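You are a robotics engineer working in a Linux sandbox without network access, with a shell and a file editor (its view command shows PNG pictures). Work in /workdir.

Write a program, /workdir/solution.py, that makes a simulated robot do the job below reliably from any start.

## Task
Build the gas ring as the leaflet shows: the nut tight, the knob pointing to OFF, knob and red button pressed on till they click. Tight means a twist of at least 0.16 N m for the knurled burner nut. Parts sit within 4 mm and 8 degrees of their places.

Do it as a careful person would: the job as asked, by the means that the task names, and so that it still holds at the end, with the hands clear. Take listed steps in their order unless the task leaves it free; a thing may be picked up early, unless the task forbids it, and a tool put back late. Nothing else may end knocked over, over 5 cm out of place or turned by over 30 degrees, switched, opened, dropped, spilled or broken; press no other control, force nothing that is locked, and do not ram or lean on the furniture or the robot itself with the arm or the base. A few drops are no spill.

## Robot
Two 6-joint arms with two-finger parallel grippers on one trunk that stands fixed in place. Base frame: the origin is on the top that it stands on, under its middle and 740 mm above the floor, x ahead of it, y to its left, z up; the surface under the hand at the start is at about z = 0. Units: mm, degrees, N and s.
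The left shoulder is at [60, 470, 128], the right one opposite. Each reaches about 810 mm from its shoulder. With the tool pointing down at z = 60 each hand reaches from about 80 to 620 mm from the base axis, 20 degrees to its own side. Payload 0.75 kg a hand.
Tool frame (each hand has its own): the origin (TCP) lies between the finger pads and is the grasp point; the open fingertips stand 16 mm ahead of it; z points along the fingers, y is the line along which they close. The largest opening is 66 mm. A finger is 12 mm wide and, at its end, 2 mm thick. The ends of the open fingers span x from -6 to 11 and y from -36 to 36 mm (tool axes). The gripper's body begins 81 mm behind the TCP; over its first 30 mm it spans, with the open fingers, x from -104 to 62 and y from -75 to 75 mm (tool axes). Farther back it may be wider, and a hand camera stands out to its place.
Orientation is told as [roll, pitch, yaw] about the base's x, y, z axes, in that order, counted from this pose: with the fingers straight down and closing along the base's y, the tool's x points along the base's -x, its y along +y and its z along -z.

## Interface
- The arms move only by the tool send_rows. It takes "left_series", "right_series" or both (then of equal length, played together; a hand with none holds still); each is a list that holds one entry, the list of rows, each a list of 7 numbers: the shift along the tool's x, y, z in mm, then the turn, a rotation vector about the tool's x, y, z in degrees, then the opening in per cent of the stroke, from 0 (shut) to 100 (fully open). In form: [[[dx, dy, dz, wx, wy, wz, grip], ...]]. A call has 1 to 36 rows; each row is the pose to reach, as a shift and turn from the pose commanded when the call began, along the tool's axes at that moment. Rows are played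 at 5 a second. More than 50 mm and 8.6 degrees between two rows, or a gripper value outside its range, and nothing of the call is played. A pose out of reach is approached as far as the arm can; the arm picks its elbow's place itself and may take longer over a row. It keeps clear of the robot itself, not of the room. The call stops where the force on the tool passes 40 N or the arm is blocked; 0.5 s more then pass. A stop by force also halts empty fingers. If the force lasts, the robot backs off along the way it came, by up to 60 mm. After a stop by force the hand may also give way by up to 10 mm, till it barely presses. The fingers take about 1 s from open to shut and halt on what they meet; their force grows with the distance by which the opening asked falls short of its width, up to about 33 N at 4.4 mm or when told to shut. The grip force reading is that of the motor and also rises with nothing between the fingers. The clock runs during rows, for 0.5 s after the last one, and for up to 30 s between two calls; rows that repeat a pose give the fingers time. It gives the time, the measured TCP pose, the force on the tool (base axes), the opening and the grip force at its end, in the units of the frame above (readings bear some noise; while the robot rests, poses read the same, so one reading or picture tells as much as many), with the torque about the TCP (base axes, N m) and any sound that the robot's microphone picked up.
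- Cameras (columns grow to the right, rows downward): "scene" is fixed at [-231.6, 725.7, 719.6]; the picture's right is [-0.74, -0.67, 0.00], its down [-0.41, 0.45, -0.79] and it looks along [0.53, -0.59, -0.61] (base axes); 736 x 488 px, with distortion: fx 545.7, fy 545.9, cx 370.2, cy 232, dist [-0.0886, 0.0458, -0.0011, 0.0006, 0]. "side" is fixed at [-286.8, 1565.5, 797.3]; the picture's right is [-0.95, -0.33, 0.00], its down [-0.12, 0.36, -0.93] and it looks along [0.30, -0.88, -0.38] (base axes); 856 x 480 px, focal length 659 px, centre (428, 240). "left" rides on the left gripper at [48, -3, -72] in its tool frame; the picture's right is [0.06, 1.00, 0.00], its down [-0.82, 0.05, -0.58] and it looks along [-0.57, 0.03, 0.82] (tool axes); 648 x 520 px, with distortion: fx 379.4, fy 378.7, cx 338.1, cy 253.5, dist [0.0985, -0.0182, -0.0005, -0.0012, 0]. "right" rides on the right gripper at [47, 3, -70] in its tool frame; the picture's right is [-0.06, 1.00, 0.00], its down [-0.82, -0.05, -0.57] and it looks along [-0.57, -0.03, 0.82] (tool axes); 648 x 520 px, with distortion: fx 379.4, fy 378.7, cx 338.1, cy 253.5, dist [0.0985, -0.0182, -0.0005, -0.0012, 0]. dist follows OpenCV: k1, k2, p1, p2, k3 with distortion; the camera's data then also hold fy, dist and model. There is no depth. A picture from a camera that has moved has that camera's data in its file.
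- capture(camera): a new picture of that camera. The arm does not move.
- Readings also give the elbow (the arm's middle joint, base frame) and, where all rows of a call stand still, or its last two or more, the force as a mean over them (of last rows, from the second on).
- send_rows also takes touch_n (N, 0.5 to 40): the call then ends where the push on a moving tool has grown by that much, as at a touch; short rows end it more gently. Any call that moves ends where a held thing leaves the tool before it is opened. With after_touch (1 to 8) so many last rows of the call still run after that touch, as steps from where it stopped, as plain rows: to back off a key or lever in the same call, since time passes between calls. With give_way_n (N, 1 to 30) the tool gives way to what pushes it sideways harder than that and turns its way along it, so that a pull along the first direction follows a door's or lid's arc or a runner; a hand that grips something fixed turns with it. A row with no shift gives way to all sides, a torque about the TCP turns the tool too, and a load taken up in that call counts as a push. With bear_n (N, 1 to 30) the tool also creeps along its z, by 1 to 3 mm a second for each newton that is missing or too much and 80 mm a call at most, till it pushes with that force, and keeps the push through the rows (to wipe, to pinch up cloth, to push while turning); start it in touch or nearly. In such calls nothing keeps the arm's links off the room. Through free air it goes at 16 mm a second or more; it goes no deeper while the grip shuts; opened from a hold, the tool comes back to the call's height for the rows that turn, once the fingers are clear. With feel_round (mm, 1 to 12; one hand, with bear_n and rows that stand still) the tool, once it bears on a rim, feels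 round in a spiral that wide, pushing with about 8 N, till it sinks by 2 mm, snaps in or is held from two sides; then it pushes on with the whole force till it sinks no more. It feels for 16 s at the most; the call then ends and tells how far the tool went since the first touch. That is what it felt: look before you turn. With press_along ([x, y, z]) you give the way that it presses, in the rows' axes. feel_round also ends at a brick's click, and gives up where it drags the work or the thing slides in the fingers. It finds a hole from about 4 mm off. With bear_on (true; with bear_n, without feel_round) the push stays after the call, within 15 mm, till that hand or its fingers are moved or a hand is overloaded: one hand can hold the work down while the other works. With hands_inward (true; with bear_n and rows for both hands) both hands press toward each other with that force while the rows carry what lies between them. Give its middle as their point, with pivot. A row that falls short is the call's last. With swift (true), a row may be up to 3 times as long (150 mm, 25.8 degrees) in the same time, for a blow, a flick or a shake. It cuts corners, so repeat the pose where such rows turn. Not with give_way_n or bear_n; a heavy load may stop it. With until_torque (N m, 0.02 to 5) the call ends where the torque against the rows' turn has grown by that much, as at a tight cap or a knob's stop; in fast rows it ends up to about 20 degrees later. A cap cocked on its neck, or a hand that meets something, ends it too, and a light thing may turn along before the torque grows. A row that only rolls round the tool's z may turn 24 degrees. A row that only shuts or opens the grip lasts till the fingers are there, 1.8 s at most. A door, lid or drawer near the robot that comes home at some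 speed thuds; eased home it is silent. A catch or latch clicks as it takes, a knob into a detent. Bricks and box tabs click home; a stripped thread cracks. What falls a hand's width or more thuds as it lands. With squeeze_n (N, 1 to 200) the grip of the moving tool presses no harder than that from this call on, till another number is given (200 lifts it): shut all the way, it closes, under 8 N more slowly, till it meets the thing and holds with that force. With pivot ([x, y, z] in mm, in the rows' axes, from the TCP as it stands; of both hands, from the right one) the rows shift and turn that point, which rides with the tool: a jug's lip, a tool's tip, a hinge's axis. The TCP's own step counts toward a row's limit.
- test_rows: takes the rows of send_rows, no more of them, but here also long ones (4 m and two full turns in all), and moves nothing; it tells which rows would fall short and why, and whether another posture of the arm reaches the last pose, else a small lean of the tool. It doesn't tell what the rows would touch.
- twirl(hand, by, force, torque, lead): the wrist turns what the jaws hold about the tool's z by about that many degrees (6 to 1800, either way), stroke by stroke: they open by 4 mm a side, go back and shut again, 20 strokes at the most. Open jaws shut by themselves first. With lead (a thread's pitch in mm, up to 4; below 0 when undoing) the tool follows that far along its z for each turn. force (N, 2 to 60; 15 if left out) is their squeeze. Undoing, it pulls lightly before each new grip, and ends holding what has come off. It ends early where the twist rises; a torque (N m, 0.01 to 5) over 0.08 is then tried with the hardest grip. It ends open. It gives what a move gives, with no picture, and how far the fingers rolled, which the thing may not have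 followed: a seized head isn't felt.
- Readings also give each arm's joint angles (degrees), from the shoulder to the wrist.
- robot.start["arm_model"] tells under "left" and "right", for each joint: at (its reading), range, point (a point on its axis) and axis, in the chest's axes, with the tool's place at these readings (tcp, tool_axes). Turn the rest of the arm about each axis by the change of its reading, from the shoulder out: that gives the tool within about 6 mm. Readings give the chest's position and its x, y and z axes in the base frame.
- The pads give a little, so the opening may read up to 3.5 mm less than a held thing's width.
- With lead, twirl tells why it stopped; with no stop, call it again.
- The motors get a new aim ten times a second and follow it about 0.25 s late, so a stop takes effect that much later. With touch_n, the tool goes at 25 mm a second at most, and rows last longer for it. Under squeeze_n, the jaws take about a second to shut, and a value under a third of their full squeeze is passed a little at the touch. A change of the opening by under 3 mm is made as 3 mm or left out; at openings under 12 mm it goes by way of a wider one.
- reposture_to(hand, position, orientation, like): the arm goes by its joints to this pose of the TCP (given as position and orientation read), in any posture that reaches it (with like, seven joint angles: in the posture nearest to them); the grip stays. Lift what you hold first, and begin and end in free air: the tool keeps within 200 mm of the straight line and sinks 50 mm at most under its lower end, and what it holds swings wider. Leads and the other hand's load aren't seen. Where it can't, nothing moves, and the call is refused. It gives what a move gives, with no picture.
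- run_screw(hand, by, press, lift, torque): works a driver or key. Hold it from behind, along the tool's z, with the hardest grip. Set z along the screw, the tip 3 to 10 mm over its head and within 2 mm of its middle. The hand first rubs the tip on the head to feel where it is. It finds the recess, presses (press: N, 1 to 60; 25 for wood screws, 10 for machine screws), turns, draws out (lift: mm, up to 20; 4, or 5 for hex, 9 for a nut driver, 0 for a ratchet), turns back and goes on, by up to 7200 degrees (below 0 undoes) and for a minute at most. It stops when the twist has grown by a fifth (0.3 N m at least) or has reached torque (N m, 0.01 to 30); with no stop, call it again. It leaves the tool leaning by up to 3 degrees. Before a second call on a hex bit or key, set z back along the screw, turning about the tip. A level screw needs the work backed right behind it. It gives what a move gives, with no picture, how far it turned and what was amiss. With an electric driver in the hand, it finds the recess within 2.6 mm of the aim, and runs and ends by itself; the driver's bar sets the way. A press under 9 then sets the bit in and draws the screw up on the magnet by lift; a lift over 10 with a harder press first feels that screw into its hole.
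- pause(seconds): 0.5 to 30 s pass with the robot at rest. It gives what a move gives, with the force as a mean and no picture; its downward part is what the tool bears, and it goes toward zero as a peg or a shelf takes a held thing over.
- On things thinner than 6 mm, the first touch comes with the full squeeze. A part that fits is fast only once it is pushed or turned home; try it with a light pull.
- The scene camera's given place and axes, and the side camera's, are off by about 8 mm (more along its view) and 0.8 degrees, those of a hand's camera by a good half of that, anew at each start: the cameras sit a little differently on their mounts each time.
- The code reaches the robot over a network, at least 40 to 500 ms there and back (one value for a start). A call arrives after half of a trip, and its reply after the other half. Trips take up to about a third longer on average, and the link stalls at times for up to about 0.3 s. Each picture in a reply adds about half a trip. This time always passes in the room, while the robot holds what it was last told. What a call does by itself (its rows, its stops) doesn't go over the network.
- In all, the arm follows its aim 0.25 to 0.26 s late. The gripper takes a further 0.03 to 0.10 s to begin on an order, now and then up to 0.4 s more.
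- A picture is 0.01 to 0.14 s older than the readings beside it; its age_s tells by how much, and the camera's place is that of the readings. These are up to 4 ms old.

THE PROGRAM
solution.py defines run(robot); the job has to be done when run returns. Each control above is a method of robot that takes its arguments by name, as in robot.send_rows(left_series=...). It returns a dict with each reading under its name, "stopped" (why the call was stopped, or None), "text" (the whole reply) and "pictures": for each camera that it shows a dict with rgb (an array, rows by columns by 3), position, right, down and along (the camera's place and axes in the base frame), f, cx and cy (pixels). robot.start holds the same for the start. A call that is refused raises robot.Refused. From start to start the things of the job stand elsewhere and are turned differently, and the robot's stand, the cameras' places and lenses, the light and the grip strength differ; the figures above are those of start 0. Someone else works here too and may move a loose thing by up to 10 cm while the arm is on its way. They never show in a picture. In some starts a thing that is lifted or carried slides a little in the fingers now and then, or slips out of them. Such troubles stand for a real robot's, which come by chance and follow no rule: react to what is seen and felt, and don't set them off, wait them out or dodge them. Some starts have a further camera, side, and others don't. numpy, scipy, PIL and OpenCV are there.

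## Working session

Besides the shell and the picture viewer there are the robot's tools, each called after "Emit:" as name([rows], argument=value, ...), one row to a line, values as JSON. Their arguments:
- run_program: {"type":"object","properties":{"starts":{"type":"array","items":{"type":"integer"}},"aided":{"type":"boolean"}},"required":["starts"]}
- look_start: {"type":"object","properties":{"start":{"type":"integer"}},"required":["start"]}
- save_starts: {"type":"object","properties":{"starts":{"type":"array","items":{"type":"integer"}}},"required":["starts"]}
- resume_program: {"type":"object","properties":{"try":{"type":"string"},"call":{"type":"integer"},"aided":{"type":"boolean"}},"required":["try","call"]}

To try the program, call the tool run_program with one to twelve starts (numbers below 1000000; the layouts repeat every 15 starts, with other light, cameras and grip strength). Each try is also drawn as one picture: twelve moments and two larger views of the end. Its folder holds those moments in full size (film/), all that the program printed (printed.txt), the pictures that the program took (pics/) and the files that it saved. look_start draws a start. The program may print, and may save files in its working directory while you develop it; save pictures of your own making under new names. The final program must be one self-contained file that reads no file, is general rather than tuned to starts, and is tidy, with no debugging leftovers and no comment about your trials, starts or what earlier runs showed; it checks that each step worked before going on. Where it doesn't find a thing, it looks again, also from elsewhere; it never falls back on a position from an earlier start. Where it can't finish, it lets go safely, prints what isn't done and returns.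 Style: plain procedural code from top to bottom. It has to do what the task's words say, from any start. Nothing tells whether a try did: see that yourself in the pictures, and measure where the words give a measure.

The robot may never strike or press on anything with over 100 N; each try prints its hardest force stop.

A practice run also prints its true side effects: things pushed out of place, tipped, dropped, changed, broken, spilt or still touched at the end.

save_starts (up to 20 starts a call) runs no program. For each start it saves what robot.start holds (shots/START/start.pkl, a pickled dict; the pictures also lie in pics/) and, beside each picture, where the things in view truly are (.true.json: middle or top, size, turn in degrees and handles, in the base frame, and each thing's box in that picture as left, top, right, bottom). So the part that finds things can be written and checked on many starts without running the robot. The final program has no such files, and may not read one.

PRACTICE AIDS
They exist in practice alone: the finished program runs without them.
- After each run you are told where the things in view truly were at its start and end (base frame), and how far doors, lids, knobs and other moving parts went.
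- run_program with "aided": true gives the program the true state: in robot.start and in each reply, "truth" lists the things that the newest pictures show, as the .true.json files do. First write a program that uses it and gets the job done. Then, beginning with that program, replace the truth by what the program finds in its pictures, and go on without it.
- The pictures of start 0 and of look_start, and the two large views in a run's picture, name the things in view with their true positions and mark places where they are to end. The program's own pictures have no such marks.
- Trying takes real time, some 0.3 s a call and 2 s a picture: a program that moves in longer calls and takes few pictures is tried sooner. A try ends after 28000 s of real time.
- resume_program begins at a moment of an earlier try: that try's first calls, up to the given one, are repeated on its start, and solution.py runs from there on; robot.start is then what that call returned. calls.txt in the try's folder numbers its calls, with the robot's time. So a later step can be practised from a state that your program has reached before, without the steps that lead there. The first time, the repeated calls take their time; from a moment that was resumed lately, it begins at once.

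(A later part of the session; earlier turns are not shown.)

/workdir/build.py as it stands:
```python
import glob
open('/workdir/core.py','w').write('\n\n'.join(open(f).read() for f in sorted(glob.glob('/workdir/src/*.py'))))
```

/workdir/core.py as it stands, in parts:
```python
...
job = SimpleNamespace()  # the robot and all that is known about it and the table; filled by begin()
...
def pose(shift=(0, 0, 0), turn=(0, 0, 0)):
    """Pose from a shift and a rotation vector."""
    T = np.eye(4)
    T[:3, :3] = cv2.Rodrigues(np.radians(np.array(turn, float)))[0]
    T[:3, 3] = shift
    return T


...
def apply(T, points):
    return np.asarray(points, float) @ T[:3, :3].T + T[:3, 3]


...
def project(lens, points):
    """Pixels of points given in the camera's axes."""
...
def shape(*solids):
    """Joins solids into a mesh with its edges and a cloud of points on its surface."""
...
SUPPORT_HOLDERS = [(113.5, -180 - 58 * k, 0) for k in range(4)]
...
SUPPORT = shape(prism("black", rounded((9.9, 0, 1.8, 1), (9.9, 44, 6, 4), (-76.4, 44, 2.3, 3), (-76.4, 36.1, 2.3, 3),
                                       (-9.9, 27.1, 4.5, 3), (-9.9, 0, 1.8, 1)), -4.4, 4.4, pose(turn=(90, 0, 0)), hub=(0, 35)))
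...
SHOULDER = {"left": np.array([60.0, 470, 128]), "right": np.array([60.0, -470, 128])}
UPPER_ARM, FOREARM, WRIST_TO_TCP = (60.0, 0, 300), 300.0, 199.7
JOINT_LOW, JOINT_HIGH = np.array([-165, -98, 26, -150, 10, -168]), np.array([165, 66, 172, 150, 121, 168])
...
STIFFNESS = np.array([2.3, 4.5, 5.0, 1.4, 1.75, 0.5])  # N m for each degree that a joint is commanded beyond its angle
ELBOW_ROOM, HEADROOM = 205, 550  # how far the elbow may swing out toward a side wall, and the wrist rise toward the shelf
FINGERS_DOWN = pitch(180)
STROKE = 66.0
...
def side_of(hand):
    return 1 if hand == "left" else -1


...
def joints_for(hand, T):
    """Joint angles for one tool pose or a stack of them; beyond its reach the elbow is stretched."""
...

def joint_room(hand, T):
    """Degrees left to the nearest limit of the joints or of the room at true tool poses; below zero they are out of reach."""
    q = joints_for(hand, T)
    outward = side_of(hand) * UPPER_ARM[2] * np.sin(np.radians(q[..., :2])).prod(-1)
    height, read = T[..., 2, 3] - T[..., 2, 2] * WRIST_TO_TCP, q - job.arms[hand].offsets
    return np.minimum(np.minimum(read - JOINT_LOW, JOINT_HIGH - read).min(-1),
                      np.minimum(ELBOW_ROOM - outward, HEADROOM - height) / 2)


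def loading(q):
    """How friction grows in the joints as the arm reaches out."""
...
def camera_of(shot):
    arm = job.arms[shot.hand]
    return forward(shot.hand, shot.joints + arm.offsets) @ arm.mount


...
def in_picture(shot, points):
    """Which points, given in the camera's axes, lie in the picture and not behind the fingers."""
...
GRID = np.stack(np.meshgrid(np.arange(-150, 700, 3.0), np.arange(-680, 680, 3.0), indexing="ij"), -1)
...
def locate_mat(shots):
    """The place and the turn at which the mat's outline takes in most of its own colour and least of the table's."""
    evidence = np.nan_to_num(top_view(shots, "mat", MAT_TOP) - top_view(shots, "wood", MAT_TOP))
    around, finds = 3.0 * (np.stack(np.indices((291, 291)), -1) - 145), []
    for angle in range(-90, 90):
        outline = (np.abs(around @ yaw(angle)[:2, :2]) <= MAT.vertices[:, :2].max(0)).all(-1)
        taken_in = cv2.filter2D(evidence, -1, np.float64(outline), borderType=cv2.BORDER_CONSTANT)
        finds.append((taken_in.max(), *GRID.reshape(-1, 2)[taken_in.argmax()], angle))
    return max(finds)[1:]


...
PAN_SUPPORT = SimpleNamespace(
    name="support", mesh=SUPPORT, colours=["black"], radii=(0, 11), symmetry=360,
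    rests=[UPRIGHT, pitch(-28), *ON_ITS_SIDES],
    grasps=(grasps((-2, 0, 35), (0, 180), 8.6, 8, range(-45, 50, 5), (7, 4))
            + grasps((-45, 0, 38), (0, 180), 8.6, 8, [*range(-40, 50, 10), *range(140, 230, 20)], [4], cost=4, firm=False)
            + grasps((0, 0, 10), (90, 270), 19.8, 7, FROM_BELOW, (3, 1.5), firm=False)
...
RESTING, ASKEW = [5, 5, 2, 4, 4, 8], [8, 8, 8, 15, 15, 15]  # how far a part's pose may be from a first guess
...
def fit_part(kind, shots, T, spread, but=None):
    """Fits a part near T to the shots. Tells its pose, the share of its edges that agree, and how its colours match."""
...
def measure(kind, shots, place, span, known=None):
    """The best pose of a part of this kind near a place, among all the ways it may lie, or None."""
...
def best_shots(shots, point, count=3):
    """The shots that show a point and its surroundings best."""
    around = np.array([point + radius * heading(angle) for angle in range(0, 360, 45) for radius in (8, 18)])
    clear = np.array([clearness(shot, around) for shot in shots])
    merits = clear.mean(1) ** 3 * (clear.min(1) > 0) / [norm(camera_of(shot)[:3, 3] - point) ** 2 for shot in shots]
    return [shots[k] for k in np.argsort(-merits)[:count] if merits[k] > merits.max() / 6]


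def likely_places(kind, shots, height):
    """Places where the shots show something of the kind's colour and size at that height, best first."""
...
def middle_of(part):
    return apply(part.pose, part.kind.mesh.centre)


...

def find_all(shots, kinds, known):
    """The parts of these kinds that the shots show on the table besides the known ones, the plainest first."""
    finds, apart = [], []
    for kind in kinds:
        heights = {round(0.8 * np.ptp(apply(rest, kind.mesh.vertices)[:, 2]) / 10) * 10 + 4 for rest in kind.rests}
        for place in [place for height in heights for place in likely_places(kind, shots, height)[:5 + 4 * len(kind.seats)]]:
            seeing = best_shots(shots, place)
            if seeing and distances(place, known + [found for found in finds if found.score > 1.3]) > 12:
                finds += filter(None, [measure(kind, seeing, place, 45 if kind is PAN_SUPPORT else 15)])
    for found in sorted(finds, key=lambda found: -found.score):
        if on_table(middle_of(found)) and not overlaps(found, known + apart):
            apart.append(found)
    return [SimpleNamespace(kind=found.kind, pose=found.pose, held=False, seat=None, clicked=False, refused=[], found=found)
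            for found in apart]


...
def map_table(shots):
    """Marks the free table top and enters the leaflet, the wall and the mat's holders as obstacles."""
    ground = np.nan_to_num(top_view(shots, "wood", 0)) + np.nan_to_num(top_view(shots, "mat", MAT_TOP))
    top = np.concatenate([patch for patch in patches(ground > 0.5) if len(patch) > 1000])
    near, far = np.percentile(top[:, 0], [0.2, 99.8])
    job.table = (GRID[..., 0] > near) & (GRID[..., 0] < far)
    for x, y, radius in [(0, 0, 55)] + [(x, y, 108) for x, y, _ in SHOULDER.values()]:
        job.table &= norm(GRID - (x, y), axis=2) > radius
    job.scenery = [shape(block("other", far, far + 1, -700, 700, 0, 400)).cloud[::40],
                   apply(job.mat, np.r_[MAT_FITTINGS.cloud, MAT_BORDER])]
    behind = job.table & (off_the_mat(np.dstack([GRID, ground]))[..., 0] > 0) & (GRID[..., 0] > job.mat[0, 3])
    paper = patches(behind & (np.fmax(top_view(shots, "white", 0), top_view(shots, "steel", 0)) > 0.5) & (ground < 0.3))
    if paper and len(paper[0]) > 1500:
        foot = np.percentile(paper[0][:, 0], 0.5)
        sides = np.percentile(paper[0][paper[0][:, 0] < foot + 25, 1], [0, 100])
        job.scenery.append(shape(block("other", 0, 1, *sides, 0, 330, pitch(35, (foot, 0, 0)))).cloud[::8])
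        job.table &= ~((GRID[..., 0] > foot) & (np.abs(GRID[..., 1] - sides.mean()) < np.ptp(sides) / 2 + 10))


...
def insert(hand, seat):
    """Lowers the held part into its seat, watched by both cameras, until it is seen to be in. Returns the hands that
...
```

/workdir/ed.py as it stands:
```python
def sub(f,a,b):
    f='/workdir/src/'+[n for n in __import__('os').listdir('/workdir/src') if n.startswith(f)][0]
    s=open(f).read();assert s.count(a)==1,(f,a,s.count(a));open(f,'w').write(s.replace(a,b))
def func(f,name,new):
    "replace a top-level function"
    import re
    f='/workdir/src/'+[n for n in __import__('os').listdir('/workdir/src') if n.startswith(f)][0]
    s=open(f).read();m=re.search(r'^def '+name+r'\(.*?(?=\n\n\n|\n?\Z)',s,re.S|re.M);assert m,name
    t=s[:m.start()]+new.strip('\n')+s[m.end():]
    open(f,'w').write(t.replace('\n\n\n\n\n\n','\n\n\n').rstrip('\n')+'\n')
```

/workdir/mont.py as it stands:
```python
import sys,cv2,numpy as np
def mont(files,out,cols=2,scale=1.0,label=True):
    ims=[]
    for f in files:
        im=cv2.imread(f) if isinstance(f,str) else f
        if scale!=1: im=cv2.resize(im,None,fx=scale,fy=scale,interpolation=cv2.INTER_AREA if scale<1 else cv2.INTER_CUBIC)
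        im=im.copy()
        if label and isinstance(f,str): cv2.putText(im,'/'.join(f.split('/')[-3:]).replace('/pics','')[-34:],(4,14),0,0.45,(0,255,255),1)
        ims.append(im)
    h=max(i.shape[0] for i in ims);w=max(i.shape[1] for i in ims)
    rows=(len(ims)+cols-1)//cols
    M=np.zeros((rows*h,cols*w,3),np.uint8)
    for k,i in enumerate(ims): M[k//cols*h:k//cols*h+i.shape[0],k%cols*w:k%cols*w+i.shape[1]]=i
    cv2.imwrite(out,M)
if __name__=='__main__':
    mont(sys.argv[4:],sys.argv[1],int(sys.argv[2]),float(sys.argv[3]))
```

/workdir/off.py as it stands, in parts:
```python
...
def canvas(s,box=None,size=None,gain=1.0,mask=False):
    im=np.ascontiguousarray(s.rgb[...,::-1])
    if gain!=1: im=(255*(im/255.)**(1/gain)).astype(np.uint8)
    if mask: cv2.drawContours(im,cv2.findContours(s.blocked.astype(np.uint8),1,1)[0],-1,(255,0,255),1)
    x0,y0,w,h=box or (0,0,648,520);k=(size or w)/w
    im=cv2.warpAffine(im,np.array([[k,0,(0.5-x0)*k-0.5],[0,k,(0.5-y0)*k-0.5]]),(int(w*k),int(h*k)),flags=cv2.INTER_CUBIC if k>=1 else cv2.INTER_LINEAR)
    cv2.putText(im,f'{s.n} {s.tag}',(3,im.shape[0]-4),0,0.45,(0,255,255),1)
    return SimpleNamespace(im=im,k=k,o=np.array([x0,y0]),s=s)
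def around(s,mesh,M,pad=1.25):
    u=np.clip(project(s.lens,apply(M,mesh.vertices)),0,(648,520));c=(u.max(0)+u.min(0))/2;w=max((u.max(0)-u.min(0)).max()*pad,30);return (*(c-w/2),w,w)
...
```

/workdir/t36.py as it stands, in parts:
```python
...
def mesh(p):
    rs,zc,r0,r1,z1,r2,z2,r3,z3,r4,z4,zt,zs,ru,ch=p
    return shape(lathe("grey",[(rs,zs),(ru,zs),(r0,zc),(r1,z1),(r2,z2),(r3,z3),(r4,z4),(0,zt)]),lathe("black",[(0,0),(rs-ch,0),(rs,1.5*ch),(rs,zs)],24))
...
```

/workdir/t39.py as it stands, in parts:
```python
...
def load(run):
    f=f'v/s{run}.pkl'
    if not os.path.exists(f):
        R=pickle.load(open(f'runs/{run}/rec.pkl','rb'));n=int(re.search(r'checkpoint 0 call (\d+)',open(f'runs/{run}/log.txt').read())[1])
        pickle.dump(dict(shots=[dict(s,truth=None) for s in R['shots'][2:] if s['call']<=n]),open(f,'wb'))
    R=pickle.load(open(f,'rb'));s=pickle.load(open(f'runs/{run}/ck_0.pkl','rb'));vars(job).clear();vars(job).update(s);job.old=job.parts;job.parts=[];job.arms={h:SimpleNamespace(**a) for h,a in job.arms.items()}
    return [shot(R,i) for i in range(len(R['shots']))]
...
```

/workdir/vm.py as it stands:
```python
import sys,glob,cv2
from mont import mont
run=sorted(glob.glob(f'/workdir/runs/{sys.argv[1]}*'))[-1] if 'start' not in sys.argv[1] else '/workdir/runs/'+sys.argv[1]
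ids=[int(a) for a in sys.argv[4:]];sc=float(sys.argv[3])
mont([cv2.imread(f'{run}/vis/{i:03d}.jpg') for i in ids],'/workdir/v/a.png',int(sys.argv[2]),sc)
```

```bash
cd /workdir; grep -n -B14 -A12 "has met something" runs/041_start84/log.txt | cut -c1-330; cat jl.py; ls runs/041_start84 | head -30 | tr '\n' ' '; grep -h "hardest press" runs/041*/log.txt | head
```

```text
225-[632] grip 8.20 [ 0.72 -0.19 -0.27 0.06 -0.21 0.09]
226-[642] sight [154, 155] [ 0. -0.2 -1.4 -0.3 1.1 -0.1] [-0.8 0.23 -0.97] [ 0.02 0.56 -0.44 -0.05 -0.1 0.05] [0.91 0.69 0.76 0.7 ] [319 184 361 192] miss [-1.1 -1.4 54.2 -0.4 1.1 0.2]
227-      truth 265 -46 142 yaw -135.0 tilt 1 | mine [263.9 -43.8 141.7] -134.7 1.2
228-[645] sight [156, 157] [ 0.75 -0.15 -0.21 -0.34 -0.2 -0.21] [-1.01 0.62 -0.14] [ 0.22 -0.03 -0.01 -0.06 -0.18 -0.04] [0.89 0.91 0.78 0.77] [321 182 386 174] miss [ 0. -0.4 32. 0.3 -0.3 0. ]
229-      truth 266 -44 120 yaw -135.0 tilt 1 | mine [264.8 -43.2 120.9] -134.9 0.5
230-[646] over [ 0.2 -0. 24.4 0. -0.1 -0. ] F [-1.2 -0.4 0.9] w 8.20
231-[647] mouth [-0. -0.5 14.8 0.1 -0.1 -0.1] F [0.7 0.8 1.8] w 8.20
232-[648] down [ 0.27 -0.07 0.94 0.48 -0.28 -0.12] F [1.6 2.1 1.8] w 8.20
233-[650] sight [158, 159] [ 0.12 0.04 0.33 -0.15 -0.23 0.16] [-0.8 1.2 0.2] [-0.1 0.15 0.02 0.01 -0.23 -0.06] [0.87 0.92 0.83 0.69] [254 142 280 149] miss [ 0.14 -0.09 0.58 0.43 -0.52 -0.44]
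234-      truth 266 -44 89 yaw -135.0 tilt 1 | mine [265.1 -43.1  89.7] -135.4 0.9
235-[656] sight [160, 161] [-0.1 -0.3 2.5 1.5 3.9 0.2] [-0.78 0.91 -0. ] [-0.66 -0.31 0.09 -0.07 -0.16 0.04] [0.81 0.94 0.76 0.73] [214 177 387 164] miss [ 0.2 -1.1 -0.3 -3.8 1.9 -0.3]
236-      truth 266 -43 86 yaw -135.0 tilt 4 | mine [265.6 -42.7  86.1] -135.3 4.2
237-checkpoint 10 call 656
238-   [681 send_rows] stopped in row 8 (right hand): the force on the tool passed its limit at 40 N (the readings are from after the stop)
239:Setback: the right hand has met something on its way.
240-[682] renewed right [ 0.11 -0.45 -0.24 -0.02 -0. 0.14] 1138.70
241-[692] stand 0.73 [ 0.9 -0.1 0.06 0.07 0.2 -0.11]
242-[692] cross 0.70 [ 0.93 0.83 0.04 -0.08 0. 0.17]
243-   [713 send_rows] stopped in row 9 (right hand): the arm was blocked (hand on something outside)
244-[714] renewed right [ 0.15 -0.34 -0.36 0.04 0.01 0.25] 1192.40
245-[732] askew [0.34 0.32 0.31 0.31 0.3 0.29 0.27 0.26 0.23 0.23 0.2 0.2 0.19 0.19 0.18 0.18] 0.21 0.12
246-[732] usual or askew None None
247-[732]#167 not found support [ -80.4 -457.5 1.9]
248-[732]#168 not found support [ -80.4 -457.5 1.9]
249-[732]#169 not found support [ -80.4 -457.5 1.9]
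250-[763] renewed left [-0.8 -1.7 0.7 0.1 -0.5 -0.8] 1306.50
251-[798]#183 inspect support [ 421.9 -156.6 11.1] 5.02 0.85 0.70
"python jl.py RUN from to hand : joint log"
import sys,pickle,glob,os
from harness import *
d=sorted(glob.glob(f'/workdir/runs/{sys.argv[1]}*'))[-1]
if not os.path.exists(d+'/log.pkl'):
    r=pickle.load(open(d+'/rec.pkl','rb'));pickle.dump([(c,n,kw,{k:v for k,v in o.items() if k!='truth'}) for c,n,kw,o in r['log']],open(d+'/log.pkl','wb'))
L=pickle.load(open(d+'/log.pkl','rb'));h=sys.argv[4]
for c,n,kw,o in L:
    if int(sys.argv[2])<=c<=int(sys.argv[3]) and h+'_position' in o:
        rows=kw.get(h+'_series',[[]])[0]
        print(c,n[:4],len(rows),np.round(rows[-1],1) if rows else '','p',o[h+'_position'],'q',o[h+'_joint angles'],'F',o[h+'_wrist_force'],'w',o[h+'_grip_width'],o['stopped'] or '')
calls.txt ck_0.pkl ck_1.pkl ck_10.pkl ck_11.pkl ck_12.pkl ck_13.pkl ck_2.pkl ck_3.pkl ck_4.pkl ck_5.pkl ck_6.pkl ck_7.pkl ck_8.pkl ck_9.pkl film film.png log.txt pics printed.txt rec.pkl solution.py vis 
```

```bash
cd /workdir && export OMP_NUM_THREADS=1; python jl.py 041_start84 657 790 right | cut -c1-220; sed -n 1,12p runs/041_start84/log.txt | cut -c1-200; cat > t46.py <<'EOF'
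from t39 import *
import json
for run in sys.argv[1:]:
    S=load(run);t=time.time();F=find_all(S,KINDS,[])
    x=GRID[job.table][:,0]
    print(run,round(time.time()-t),'table',x.min(),x.max(),' '.join(f"{p.kind.name[:4]}({middle_of(p)[0]:.0f},{middle_of(p)[1]:.0f}){p.found.agreement:.2f}/{p.found.contrast:.2f}" for p in F))
EOF
python t46.py 041_start84; python vm.py 041_start84 3 0.6 167 168 169
```

```text
658 send 0  p [246.9, -60.9, 165.3] q [67.4, 17.8, 0.0, 78.1, -4.4, 83.3, 24.9] F [-1.3, -0.3, -3.1] w 65.6 
659 send 0  p [246.9, -60.9, 165.3] q [67.4, 17.8, 0.0, 78.1, -4.4, 83.3, 24.9] F [-0.7, 0.7, -2.5] w 65.6 
661 send 5 [ 28.8 -18.4 -59.6   0.1   0.1   0.6 100. ] p [234.1, -92.9, 225.5] q [67.3, 10.3, 0.0, 77.4, -4.4, 91.4, 24.7] F [-1.0, -0.4, -2.3] w 65.6 
663 send 18 [ 213.8 -334.5   -5.     3.     6.    29.2  100. ] p [301.9, -486.9, 241.5] q [-0.9, -22.6, 0.0, 110.1, -3.8, 91.8, -14.0] F [3.4, -0.3, 2.6] w 65.6 
664 send 2 [  0.  -0.   0.  -0.   0.   0. 100.] p [301.8, -487.3, 241.4] q [-1.0, -22.6, 0.0, 110.1, -3.7, 91.8, -14.1] F [3.5, 1.0, 1.8] w 65.6 
666 send 18 [ 83.6 191.3  15.1  -4.8  -3.2 -88.2 100. ] p [176.9, -320.3, 213.3] q [51.4, -32.0, 0.0, 122.2, 0.6, 90.3, -49.1] F [3.1, 3.0, 2.4] w 65.6 
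667 send 18 [   4.   194.7   45.1   -7.6   -2.6 -106.3  100. ] p [-14.1, -359.9, 171.4] q [114.6, -43.0, 0.0, 136.5, 6.2, 88.7, -92.8] F [-1.0, 3.4, 2.3] w 65.6 
668 send 9 [-34.1  22.8  16.3  -2.2  -1.2 -25.5 100. ] p [-34.6, -396.7, 159.1] q [129.8, -45.8, 0.0, 140.2, 7.5, 88.1, -103.5] F [-0.9, 2.0, 2.8] w 65.6 
673 send 4 [ -7.2   9.2 -64.2   0.8   0.2   1.2 100. ] p [-29.1, -402.7, 220.4] q [129.1, -47.5, 0.0, 129.1, 7.8, 100.5, -101.9] F [-0.5, 0.4, -3.2] w 65.6 
676 send 18 [140.5  34.2 -31.5   6.2   3.3  87.6 100. ] p [84.2, -314.1, 233.6] q [77.4, -37.9, 0.0, 121.8, 3.0, 97.1, -67.1] F [-0.1, -2.5, -2.5] w 65.6 
677 send 18 [227.  -22.5 -15.8   4.7   3.2 106.  100. ] p [280.4, -424.6, 237.0] q [13.9, -25.2, 0.0, 113.0, -2.7, 92.6, -25.0] F [-2.6, -1.2, -2.5] w 65.6 
678 send 9 [ 24.4 -64.3   3.8   1.2   1.1  25.4 100. ] p [302.8, -491.1, 236.8] q [-1.7, -21.8, 0.0, 110.4, -4.0, 91.6, -14.8] F [-2.8, 0.6, -2.4] w 65.6 
680 send 18 [ 154.9 -108.8   30.3    4.7    5.6   85.   100. ] p [181.1, -633.2, 216.5] q [-45.7, -29.0, 0.0, 120.0, -7.8, 90.5, 26.2] F [2.2, -2.6, 1.5] w 65.6 
681 send 18 [  94.6 -175.2   51.2   13.2    4.8  112.   100. ] p [125.5, -640.2, 210.0] q [-60.9, -33.7, 0.0, 124.1, -7.3, 90.3, 35.2] F [-0.9, 0.5, -0.8] w 65.6 stopped in row 8 (right hand): the force on the tool passe
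682 repo 0  p [125.8, -640.3, 210.0] q [-60.8, -33.7, 0.0, 124.1, -7.3, 90.2, 35.2] F [1.6, -1.9, 2.4] w 65.6 
684 send 18 [142.9 150.6 -53.2  -5.   -5.4 -98.1 100. ] p [292.4, -513.8, 235.1] q [-7.1, -23.3, 0.0, 111.9, -4.2, 91.4, -9.2] F [-2.4, -0.3, -1.9] w 65.6 
685 send 5 [-10.5  25.1  -4.   -0.3  -0.5 -10.8 100. ] p [302.0, -487.8, 237.4] q [-1.0, -22.1, 0.0, 110.5, -3.9, 91.6, -13.8] F [-4.2, -0.3, -3.1] w 65.6 
687 send 0  p [302.0, -487.7, 237.4] q [-1.0, -22.1, 0.0, 110.4, -3.9, 91.6, -13.8] F [-2.9, -0.7, -2.6] w 65.6 
688 send 0  p [302.0, -487.7, 237.4] q [-1.0, -22.1, 0.0, 110.4, -3.9, 91.6, -13.8] F [-3.6, -0.2, -2.9] w 65.6 
691 send 0  p [302.0, -487.7, 237.4] q [-1.0, -22.1, 0.0, 110.4, -3.9, 91.6, -13.8] F [-3.0, 0.1, -2.6] w 65.6 
694 send 0  p [302.0, -487.7, 237.4] q [-1.0, -22.1, 0.0, 110.4, -3.9, 91.6, -13.8] F [-3.0, -0.3, -2.2] w 65.6 
696 send 18 [ 87.2 193.7  16.9  -3.7  -2.8 -88.1 100. ] p [177.9, -318.2, 209.8] q [51.4, -30.9, 0.0, 122.1, 0.7, 90.2, -49.3] F [2.4, 3.3, 1.7] w 65.6 
697 send 18 [   3.4  196.1   45.2   -7.1   -1.8 -106.5  100. ] p [-14.0, -359.2, 168.8] q [114.3, -42.2, 0.0, 136.6, 6.2, 88.6, -93.7] F [-0.1, 3.3, 1.3] w 65.6 
698 send 9 [-34.6  22.7  16.1  -2.2  -1.1 -25.5 100. ] p [-36.1, -396.3, 157.7] q [129.9, -45.0, 0.0, 140.2, 7.6, 87.9, -103.7] F [-1.4, 1.7, 0.8] w 65.6 
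704 send 4 [ -7.5   9.2 -63.6   0.6   0.1   1.1 100. ] p [-29.3, -400.9, 219.5] q [128.6, -46.5, 0.0, 129.0, 7.9, 100.7, -102.6] F [0.4, 0.4, -3.4] w 65.6 
708 send 18 [141.2  35.5 -31.9   6.5   2.7  87.7 100. ] p [84.5, -311.6, 231.8] q [77.5, -36.8, 0.0, 121.6, 3.0, 97.1, -67.1] F [-0.2, -2.5, -2.8] w 65.6 
709 send 18 [227.3 -22.6 -16.2   4.9   2.5 106.1 100. ] p [283.0, -422.4, 237.1] q [14.4, -24.6, 0.0, 112.5, -2.6, 92.5, -24.5] F [-2.5, -1.3, -2.3] w 65.6 
710 send 9 [ 24.  -64.3   3.4   1.3   1.   25.5 100. ] p [303.0, -487.8, 236.1] q [-1.0, -21.9, 0.0, 110.6, -3.9, 91.4, -14.4] F [-2.7, 0.4, -1.4] w 65.6 
712 send 18 [ 149.9 -109.8   29.4    4.5    5.3   82.8  100. ] p [186.8, -629.7, 215.6] q [-44.0, -29.0, 0.0, 120.1, -7.7, 90.2, 25.6] F [2.9, -2.4, 2.1] w 65.6 
713 send 18 [  93.7 -175.1   49.8   12.7    4.8  110.4  100. ] p [108.2, -640.3, 208.0] q [-65.5, -35.1, 0.0, 125.4, -7.6, 90.1, 39.8] F [-1.4, 0.9, 1.1] w 65.6 stopped in row 9 (right hand): the arm was blocked (hand on
714 repo 0  p [109.6, -640.1, 207.4] q [-65.4, -34.9, 0.0, 125.4, -7.4, 90.1, 39.4] F [2.4, 1.7, 0.3] w 65.6 
716 send 18 [  17.3 -130.6   55.1   18.9   -1.1   93.9  100. ] p [-15.8, -594.0, 165.5] q [-98.6, -36.3, 0.0, 136.1, -16.4, 89.8, 103.5] F [-0.3, -3.6, 1.1] w 65.6 
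717 send 12 [-43.4 -33.5  34.8   7.7  -5.6  44.1 100. ] p [-52.5, -541.9, 149.2] q [-115.4, -37.2, 0.0, 141.1, -20.7, 89.7, 133.5] F [-0.8, -3.8, 0.4] w 65.6 
720 send 4 [-33.7   1.   -2.9   1.1   9.3   0.3 100. ] p [-62.2, -511.0, 162.0] q [-137.2, -45.1, 0.0, 140.4, -15.4, 87.9, 110.4] F [0.2, -0.7, -1.5] w 65.6 
723 send 18 [  68.6  -31.9 -122.2  -10.8    1.9  -68.   100. ] p [7.9, -585.5, 263.3] q [-93.3, -43.9, 0.0, 120.0, -13.6, 105.8, 81.1] F [-0.2, 2.8, -4.6] w 65.6 
724 send 18 [ 141.1  -25.6  -30.4  -14.4   -5.6 -102.1  100. ] p [148.9, -556.7, 261.7] q [-27.9, -43.9, 0.0, 119.9, -10.5, 105.8, 44.0] F [-1.9, -0.2, -2.4] w 65.6 
725 send 18 [ 148.4   54.1  -24.2   -7.9  -11.1 -114.2  100. ] p [164.8, -397.6, 260.6] q [45.4, -43.3, 0.0, 119.5, -7.1, 104.8, 2.8] F [1.6, -0.1, -2.4] w 65.6 
726 send 18 [  71.4  128.   -15.8   -1.6   -8.5 -104.6  100. ] p [25.8, -346.9, 262.1] q [112.4, -43.8, 0.0, 119.3, -4.5, 104.2, -34.6] F [-0.6, 1.8, 0.5] w 65.6 
727 send 18 [-28.3 106.8  82.2   0.1  -4.3 -73.8 100. ] p [-52.1, -415.9, 172.5] q [157.9, -47.1, 0.0, 137.8, -2.3, 88.3, -62.1] F [-2.5, 0.2, 2.3] w 65.6 
728 send 3 [ -3.6   1.8   3.9   0.   -0.1  -2.7 100. ] p [-53.5, -420.2, 168.3] q [160.0, -47.2, 0.0, 138.7, -2.3, 87.6, -62.8] F [-2.6, 1.2, 2.2] w 65.6 
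731 send 5 [ 29.1  -4.9  13.   -4.6  -9.5  -9.8 100. ] p [-36.7, -396.8, 158.8] q [130.0, -45.2, 0.0, 140.0, 7.7, 88.0, -103.6] F [-0.6, -0.6, 1.3] w 65.6 
734 send 6 [ 24.3 -18.6 -92.   -2.3   0.3  -9.  100. ] p [-29.5, -359.4, 240.5] q [120.8, -37.0, 0.0, 120.4, 5.9, 103.5, -120.6] F [0.7, -2.2, -3.1] w 65.6 
740 send 4 [-14.2  12.8 -57.8   0.2  -0.4   0.8 100. ] p [-23.3, -366.8, 300.8] q [119.8, -36.2, 0.0, 108.2, 6.6, 115.1, -119.5] F [1.2, -1.9, -3.6] w 65.6 
745 send 18 [122.5  76.4  10.7   6.1   0.1  86.7 100. ] p [99.1, -297.5, 278.8] q [74.3, -30.5, 0.0, 108.8, 2.7, 106.4, -80.1] F [-0.8, -0.1, 2.1] w 65.6 
746 send 18 [214.5  21.8  26.3   4.   -0.6 107.6 100. ] p [280.5, -409.9, 247.4] q [17.2, -23.6, 0.0, 109.8, -2.2, 95.4, -30.6] F [0.1, 0.2, 0.6] w 65.6 
747 send 11 [ 41.4 -70.8  13.8   1.3   0.4  34.3 100. ] p [305.7, -488.4, 236.1] q [-1.1, -21.2, 0.0, 110.1, -4.0, 91.5, -14.1] F [-0.3, 0.3, 2.7] w 65.6 
749 send 18 [160.  -81.  -10.5   5.4   4.5  86.4 100. ] p [170.7, -603.8, 252.8] q [-40.6, -34.5, 0.0, 116.6, -8.6, 99.3, 31.4] F [3.5, -2.4, 1.4] w 65.6 
750 send 18 [  96.1 -132.3   12.9   13.     2.1  107.5  100. ] p [14.0, -549.3, 252.4] q [-89.3, -51.9, 0.0, 125.2, -14.3, 108.9, 88.5] F [0.1, -2.2, 2.9] w 65.6 
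751 send 10 [-15.6 -36.8   9.6   3.8  -1.4  30.4 100. ] p [-2.1, -509.7, 248.1] q [-102.7, -56.9, 0.0, 127.6, -16.2, 111.9, 105.2] F [1.1, -1.5, 3.8] w 65.6 
754 send 6 [ -3.6  38.    0.5   4.1  -0.3  18.7 100. ] p [-24.5, -535.3, 246.6] q [-114.2, -48.0, 0.0, 125.2, -15.2, 106.7, 114.5] F [1.8, 2.0, -3.4] w 65.6 
757 send 18 [115.8 -17.5 -33.7 -11.    2.4 -84.7 100. ] p [59.0, -620.3, 248.2] q [-75.9, -38.7, 0.0, 120.1, -11.0, 101.3, 69.5] F [-0.4, 2.4, -3.5] w 65.6 
758 send 18 [ 180.6   63.6  -30.6  -10.    -5.1 -109.8  100. ] p [245.5, -577.8, 242.3] q [-24.4, -26.7, 0.0, 113.2, -6.2, 94.7, 11.9] F [-3.1, 0.9, -2.3] w 65.6 
759 send 14 [  6.2 107.3  -4.7  -2.3  -2.8 -49.3 100. ] p [304.5, -489.3, 236.6] q [-1.3, -21.4, 0.0, 110.1, -4.0, 91.6, -13.9] F [-3.6, 0.2, -1.9] w 65.6 
761 send 0  p [304.5, -489.3, 236.6] q [-1.3, -21.4, 0.0, 110.1, -4.0, 91.6, -13.9] F [-3.5, -0.3, -2.4] w 65.6 
763 repo 0  p [304.5, -489.3, 236.6] q [-1.3, -21.4, 0.0, 110.1, -4.0, 91.6, -13.9] F [-3.8, -0.4, -2.0] w 65.6 
765 send 0  p [304.5, -489.3, 236.6] q [-1.3, -21.4, 0.0, 110.1, -4.0, 91.6, -13.9] F [-3.1, -0.5, -1.5] w 65.6 
768 send 0  p [304.6, -489.2, 236.6] q [-1.3, -21.4, 0.0, 110.1, -3.9, 91.6, -13.9] F [-3.7, -0.4, -1.7] w 65.6 
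771 send 0  p [304.6, -489.2, 236.6] q [-1.3, -21.4, 0.0, 110.1, -3.9, 91.6, -13.9] F [-4.1, -0.1, -3.0] w 65.6 
774 send 0  p [304.6, -489.2, 236.6] q [-1.3, -21.4, 0.0, 110.1, -3.9, 91.6, -13.9] F [-4.1, -1.0, -2.7] w 65.6 
777 send 0  p [304.6, -489.2, 236.6] q [-1.3, -21.4, 0.0, 110.1, -3.9, 91.6, -13.9] F [-3.7, -0.3, -1.8] w 65.6 
779 send 13 [-45.6 241.1 -86.5   0.6   0.2 -29.2 100. ] p [297.6, -240.3, 307.6] q [46.1, -1.5, 0.0, 76.5, -3.5, 108.2, 2.8] F [-2.9, -3.4, -3.7] w 65.6 
782 send 9 [  24.8 -179.2    1.8   -1.     1.7   31.1  100. ] p [399.2, -386.9, 317.4] q [15.7, 2.9, 0.0, 69.3, -3.7, 111.0, 3.2] F [-4.0, -1.4, -3.8] w 65.6 
785 send 10 [186.3 -22.3   3.1   0.2   4.8   2.7 100. ] p [225.3, -442.4, 322.8] q [13.4, -28.1, 0.0, 98.7, -3.7, 117.1, 3.6] F [3.4, 0.9, 2.3] w 65.6 
788 send 10 [ 97.1 132.5  10.9   4.7  -1.6 -40.7 100. ] p [105.7, -325.1, 315.5] q [72.9, -30.5, 0.0, 101.8, -0.3, 117.8, 23.6] F [2.1, 3.3, 2.7] w 65.6 
[28] face [0.85 0.75 0.77 0.8 ]
[70] face [0.83 0.75 0.75 0.76]
[85] calibration 0.77 [0.6 0.65 0.68 0.69] mat 0.81 [ 1.9 -1.3 -0.2]
checkpoint 0 call 85
[102] askew [1.6 1.6 1.6 1.5 1.5 1.5 1.5 1.5 1.5 1.2 1.2 1.2 1.1 1.1 1.1 1. ] 0.75 0.80
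[102] usual or askew 1.55 1.55
[102]#30 inspect drip ring [342.6 287.1 7.2] 0.58 0.75 0.80
      truth 342 285 21 yaw -90.0 tilt 0 | mine [341.  286.5  20.2] -0.7 0.6
[102] plan 20 left 0.00 0.58
[102] plan 20 left 0.00 0.58
[107]#33 before grip [-1. -0.87 -0.69 -0.44 -0.32 0.2 ] 0.91 0.66
[110]#34 before grip [-0.08 -0.2 0.26 -0.04 0.07 0. ] 0.89 0.81
041_start84 72 table -141.0 693.0 nut(185,179)0.84/0.90 cros(232,-173)0.91/0.80 butt(189,284)0.86/0.85 head(458,-398)0.81/0.88 supp(387,-275)0.95/0.67 head(146,-244)0.81/0.79 head(244,-258)0.82/0.70 drip(342,287)0.74/0.78 knob(186,390)0.76/0.74 supp(387,-333)0.84/0.61 supp(388,-217)0.81/0.50 head(92,-344)0.93/0.36 butt(-111,-106)0.69/0.34 butt(-106,204)0.61/0.30
```

View /workdir/v/a.png

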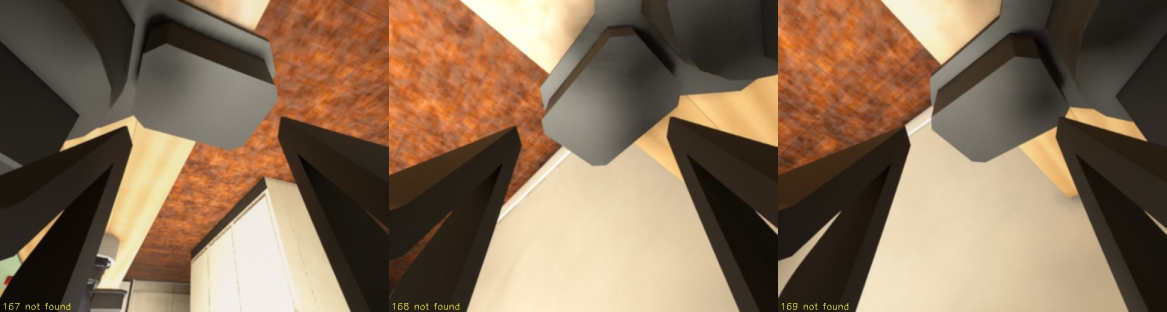

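```bash
cd /workdir && export OMP_NUM_THREADS=1; cat > t47.py <<'EOF'
from t39 import *
ims=[]
for run in sorted(os.path.basename(d) for d in glob.glob('runs/041*')+glob.glob('runs/039*')):
    S=load(run)
    old=[(o['kind'],apply(o['pose'],[k for k in KINDS if k.name==o['kind']][0].mesh.centre)) for o in job.old]
    miss=[k.name for k in KINDS if sum(o[0]==k.name for o in old)<len(k.seats)]
    H=[apply(job.mat,h)+(-33,0,22) for h in SUPPORT_HOLDERS]
    lost=[h for h in H if min(norm(o[1]-h) for o in old if o[0]=='support')>10]
    if (miss or lost) and '61' not in run:
        print(run,miss,np.round(lost))
        for h in lost:
            P=[(hh,i,p.round()) for hh in (14,34,44) for i,p in enumerate(likely_places(PAN_SUPPORT,S,hh)) if abs(p[1]-h[1])<20 and abs(p[0]-h[0])<50]
            print('  ',P)
            for hh,i,p in P[:2]:
                B=best_shots(S,p);f=measure(PAN_SUPPORT,B,p,45) if B else None
                g=fit_part(PAN_SUPPORT,B,pose(h-(-33,0,22)),RESTING) if B else None
                print('   shots',[s.n for s in B],f and (f.agreement,f.contrast),g and (g.agreement,g.contrast))
            for s in best_shots(S,h):
                M=inv(camera_of(s))@pose(h-(-33,0,22));ims.append(canvas(s,around(s,SUPPORT,M,2),200).im)
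mont(ims,'v/a.png',6,1)
EOF
python t47.py | sed 's/np.float64//g; s/array//g' | cut -c1-260
```

```text
039_start60 [] [[ 382. -217.   30.]]
   [(34, 1, ([ 414., -221.,   34.])), (34, 39, ([ 363., -236.,   34.])), (44, 1, ([ 408., -215.,   44.])), (44, 5, ([ 354., -221.,   44.]))]
   shots [21, 22, 4] None ((0.8192090395480226), (0.4852791049581205))
   shots [21, 22, 25] ((0.8272727272727273), (0.5490296075718628)) ((0.8181818181818182), (0.5551347846286672))
039_start68 ['support'] [[ 384. -218.   30.]]
   [(14, 48, ([ 378., -209.,   14.])), (34, 2, ([ 417., -221.,   34.])), (44, 1, ([ 414., -218.,   44.])), (44, 6, ([ 384., -221.,   44.])), (44, 7, ([ 357., -221.,   44.]))]
   shots [21, 4, 6] ((0.8959537572254336), (0.5672126726135391)) ((0.7521613832853026), (0.5176304091703404))
   shots [21, 22, 4] ((0.8960674157303371), (0.5143301868066253)) ((0.8932584269662921), (0.5143301868066253))
039_start69 ['support'] [[ 389. -217.   30.]]
   [(34, 5, ([ 420., -221.,   34.])), (34, 35, ([ 396., -236.,   34.])), (34, 39, ([ 369., -236.,   34.])), (44, 1, ([ 417., -218.,   44.])), (44, 8, ([ 360., -221.,   44.]))]
   shots [21, 22, 4] ((0.8375350140056023), (0.47549782494620213)) ((0.8431372549019608), (0.47603932662553455))
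   shots [21, 22, 4] ((0.8980169971671388), (0.5270904758364762)) ((0.8431372549019608), (0.47603932662553455))
041_start84 [] [[ 388. -160.   30.]]
   [(14, 50, ([ 423., -143.,   14.])), (34, 5, ([ 423., -164.,   34.])), (34, 22, ([ 393., -173.,   34.])), (34, 23, ([ 366., -173.,   34.])), (44, 0, ([ 417., -161.,   44.])), (44, 8, ([ 360., -161.,   44.]))]
   shots [15, 1, 21] ((0.6767123287671233), (0.4797752070774621)) ((0.6794520547945205), (0.4787866625345511))
   shots [15, 4, 21] None ((0.7757255936675461), (0.48821930063959074))
041_start86 [] [[ 386. -162.   30.]]
   [(14, 61, ([ 429., -149.,   14.])), (34, 0, ([ 420., -167.,   34.])), (34, 24, ([ 381., -173.,   34.])), (44, 0, ([ 414., -161.,   44.]))]
   shots [21, 3, 1] ((0.525679758308157), (0.4996018631150754)) ((0.9283018867924528), (0.4768085919308427))
   shots [4, 21, 13] ((0.9065934065934066), (0.5847125384544974)) ((0.9120879120879121), (0.5837874668392017))
```

View /workdir/v/a.png

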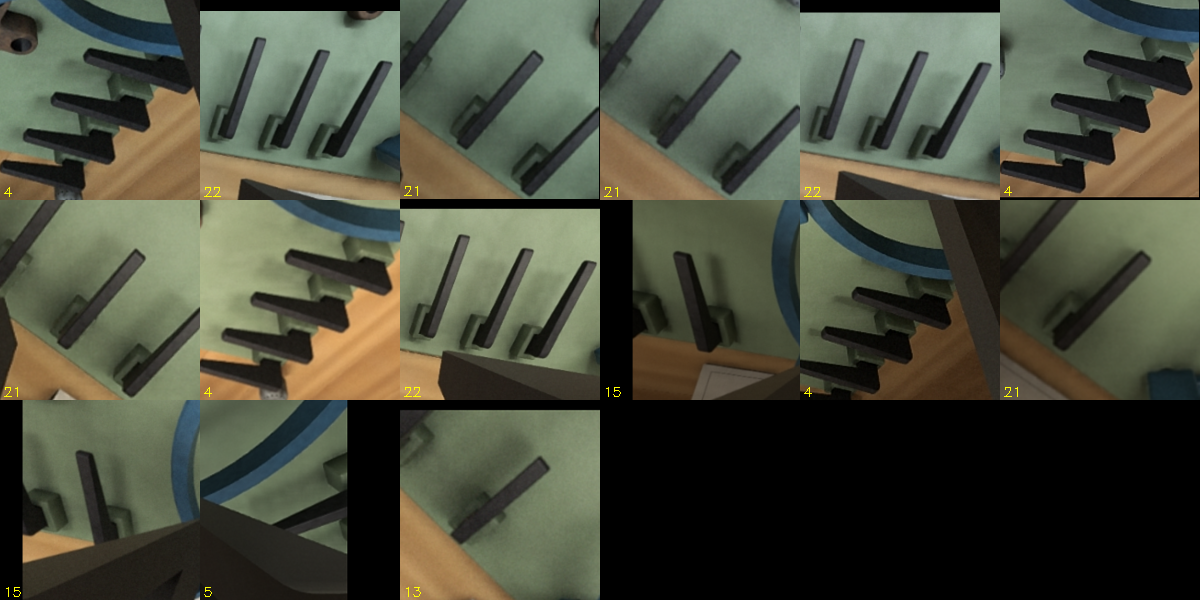

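```bash
cd /workdir && export OMP_NUM_THREADS=1; python - <<'EOF'
import pickle,glob,core,numpy as np
for f in sorted(glob.glob('runs/039*/ck_0.pkl')+glob.glob('runs/041*/ck_0.pkl')):
    s=pickle.load(open(f,'rb'));x=core.GRID[s['table']][:,0];print(f[14:16],x.min(),x.max(),len(s['scenery']),s['scenery'][-1][:,0].min().round(),end=' | ')
EOF
cat > t48.py <<'EOF'
from t39 import *
ims=[]
for run in ['039_start60','039_start62','039_start65','041_start84','041_start87','041_start88']:
    S=load(run);G=np.stack(np.meshgrid(np.arange(-200,800,3.0),np.arange(-850,850,3.0),indexing='ij'),-1)
    P=np.dstack([G,np.zeros(G.shape[:2])]).reshape(-1,3);best=np.zeros(len(P));im=np.zeros((len(P),3),np.uint8)
    for s in S:
        L=apply(inv(camera_of(s)),P);k=np.nonzero(in_picture(s,L))[0];w=1/norm(L[k],axis=1);b=w>best[k];k=k[b];best[k]=w[b]
        c,r=np.round(project(s.lens,L[k])).astype(int).T;im[k]=s.rgb[r,c,::-1]
    im=im.reshape(*G.shape[:2],3)
    for x in (-100,0,600,700): im[int((x+200)/3),::4]=(0,255,255)
    for y in (-700,700): im[::4,int((y+850)/3)]=(0,255,255)
    ims.append(np.ascontiguousarray(im[::-1,::-1]))
mont(ims,'v/a.png',2,1)
EOF
python t48.py
```

```text
60 -102.0 687.0 3 486.0 | 61 -90.0 696.0 3 492.0 | 62 -90.0 696.0 3 492.0 | 63 -99.0 693.0 3 486.0 | 64 -96.0 693.0 3 483.0 | 65 -99.0 696.0 3 483.0 | 66 -96.0 693.0 3 489.0 | 67 -102.0 690.0 3 480.0 | 68 -105.0 687.0 3 474.0 | 69 -96.0 693.0 3 489.0 | 70 -96.0 696.0 3 495.0 | 71 -102.0 690.0 3 480.0 | 76 -93.0 696.0 3 492.0 | 84 -141.0 693.0 3 489.0 | 85 -93.0 696.0 3 495.0 | 86 -99.0 690.0 3 483.0 | 87 -99.0 693.0 3 486.0 | 88 -102.0 690.0 3 480.0 | 89 -99.0 693.0 3 489.0 | 91 -93.0 696.0 3 492.0 | 
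```

View /workdir/v/a.png

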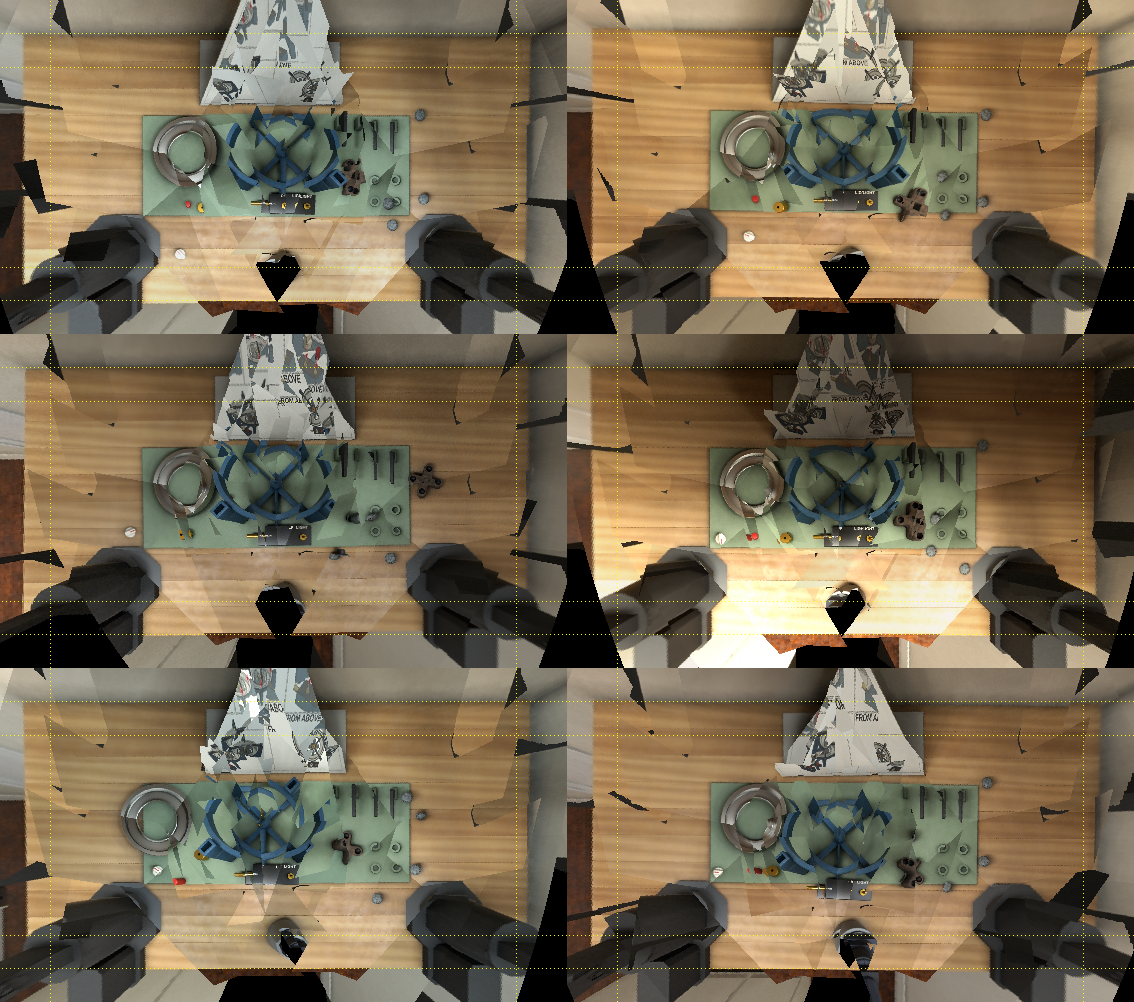

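```bash
cd /workdir && export OMP_NUM_THREADS=1; cat > /tmp/e.py <<'EOF'
import sys; sys.path.insert(0,'/workdir')
from ed import *
sub('3','''ELBOW_ROOM, HEADROOM = 205, 550  # how far the elbow may swing out toward a side wall, and the wrist rise toward the shelf
''','''ELBOW_ROOM, HAND_ROOM = 205, 125  # how far the elbow and the hand may swing out from the shoulder toward a side wall
HEADROOM = 550  # how high the wrist may rise toward the shelf
''')
func('3','joint_room','''
def joint_room(hand, T):
    """Degrees left to the nearest limit of the joints or of the room at true tool poses; below zero they are out of reach."""
    q, wrist = joints_for(hand, T), T[..., :3, 3] - T[..., :3, 2] * WRIST_TO_TCP
    elbow_out = side_of(hand) * UPPER_ARM[2] * np.sin(np.radians(q[..., :2])).prod(-1)
    hand_out = np.maximum(*(side_of(hand) * (y - SHOULDER[hand][1]) for y in (T[..., 1, 3], wrist[..., 1])))
    space = np.minimum.reduce([ELBOW_ROOM - elbow_out, HAND_ROOM - hand_out, HEADROOM - wrist[..., 2]])
    read = q - job.arms[hand].offsets
    return np.minimum(np.minimum(read - JOINT_LOW, JOINT_HIGH - read).min(-1), space / 2)
''')
sub('7','''def find_all(shots, kinds, known):
    """The parts of these kinds that the shots show on the table besides the known ones, the plainest first."""
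    finds, apart = [], []
''','''def in_holders(shots):
    """The supports that the shots show standing in the mat's holders."""
    finds = [fit_part(PAN_SUPPORT, seeing, job.mat @ pose(place), RESTING) for place in SUPPORT_HOLDERS
             if (seeing := best_shots(shots, apply(job.mat, place + SUPPORT.centre)))]
    return [found for found in finds if found.score > 1.1]


def find_all(shots, kinds, known):
    """The parts of these kinds that the shots show on the table besides the known ones, the plainest first."""
    finds, apart = in_holders(shots) if PAN_SUPPORT in kinds else [], []
''')
sub('7','''    job.table = (GRID[..., 0] > near) & (GRID[..., 0] < far)
''','''    behind_arms = (GRID[..., 0] < SHOULDER["left"][0]) & (np.abs(GRID[..., 1]) > SHOULDER["left"][1] - 70)
    job.table = (GRID[..., 0] > max(near, -100)) & (GRID[..., 0] < far) & ~behind_arms
''')
EOF
python /tmp/e.py && python build.py && (python t46.py 041_start84 041_start86 039_start60 > /tmp/a.txt 2>&1 & python t46.py 039_start68 039_start69 038_start45 > /tmp/b.txt 2>&1; wait; cat /tmp/a.txt /tmp/b.txt)
```

```text
041_start84 73 table -141.0 693.0 nut(185,179)0.84/0.90 cros(232,-173)0.91/0.80 butt(189,284)0.86/0.85 head(458,-398)0.81/0.88 supp(387,-275)0.95/0.67 head(146,-244)0.81/0.79 head(244,-258)0.82/0.70 drip(342,287)0.74/0.78 knob(186,390)0.76/0.74 supp(387,-333)0.81/0.61 supp(388,-217)0.82/0.50 head(92,-344)0.93/0.36 supp(388,-159)0.78/0.50 butt(-111,-106)0.69/0.34 butt(-106,204)0.61/0.30
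041_start86 65 table -99.0 690.0 butt(185,150)0.97/0.89 cros(270,-196)0.88/0.84 nut(172,199)0.76/0.92 head(174,-156)0.90/0.75 head(108,-308)0.93/0.67 knob(91,301)0.86/0.74 supp(387,-162)0.93/0.62 supp(384,-278)0.94/0.52 drip(341,285)0.66/0.79 head(240,-371)0.71/0.70 supp(384,-337)0.84/0.54 head(369,-421)0.70/0.66 supp(386,-220)0.81/0.50 head(23,663)0.56/0.43
039_start60 67 table -102.0 687.0 butt(183,284)0.94/0.87 head(449,-410)0.89/0.87 nut(175,242)0.80/0.91 drip(337,288)0.82/0.79 cros(261,-183)0.77/0.82 head(201,-422)0.72/0.80 supp(383,-275)0.83/0.61 supp(383,-334)0.87/0.55 knob(38,310)0.84/0.53 head(178,-319)0.61/0.75 supp(383,-218)0.82/0.49 supp(383,-160)0.77/0.51 head(14,660)0.46/0.46 supp(-80,466)0.66/0.25
039_start68 70 table -105.0 687.0 butt(191,265)0.96/0.88 cros(157,-198)0.90/0.81 nut(142,236)0.86/0.81 head(281,-213)0.85/0.76 head(287,-381)0.89/0.71 drip(336,286)0.81/0.78 knob(140,294)0.80/0.78 supp(384,-161)0.93/0.62 supp(385,-277)0.86/0.64 head(199,-361)0.68/0.78 supp(385,-335)0.84/0.59 supp(385,-219)0.90/0.51 head(121,-318)0.77/0.62
039_start69 63 table -96.0 693.0 head(458,-399)0.93/0.86 butt(190,284)0.92/0.87 cros(233,-175)0.91/0.85 nut(185,179)0.89/0.86 head(244,-258)0.87/0.74 knob(186,391)0.83/0.77 drip(343,287)0.80/0.78 supp(388,-275)0.90/0.61 head(147,-244)0.65/0.81 supp(387,-334)0.90/0.55 supp(389,-160)0.84/0.52 head(94,-344)0.90/0.43 supp(388,-217)0.84/0.48
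038_start45 65 table -102.0 687.0 head(450,-409)0.92/0.87 butt(183,284)0.92/0.86 nut(175,242)0.80/0.92 cros(262,-184)0.89/0.81 drip(337,288)0.81/0.79 head(202,-421)0.76/0.82 supp(383,-159)0.94/0.62 supp(383,-334)0.92/0.59 head(178,-319)0.72/0.79 supp(383,-275)0.85/0.62 knob(38,310)0.84/0.60 head(120,-329)0.80/0.54 supp(384,-218)0.66/0.51
```

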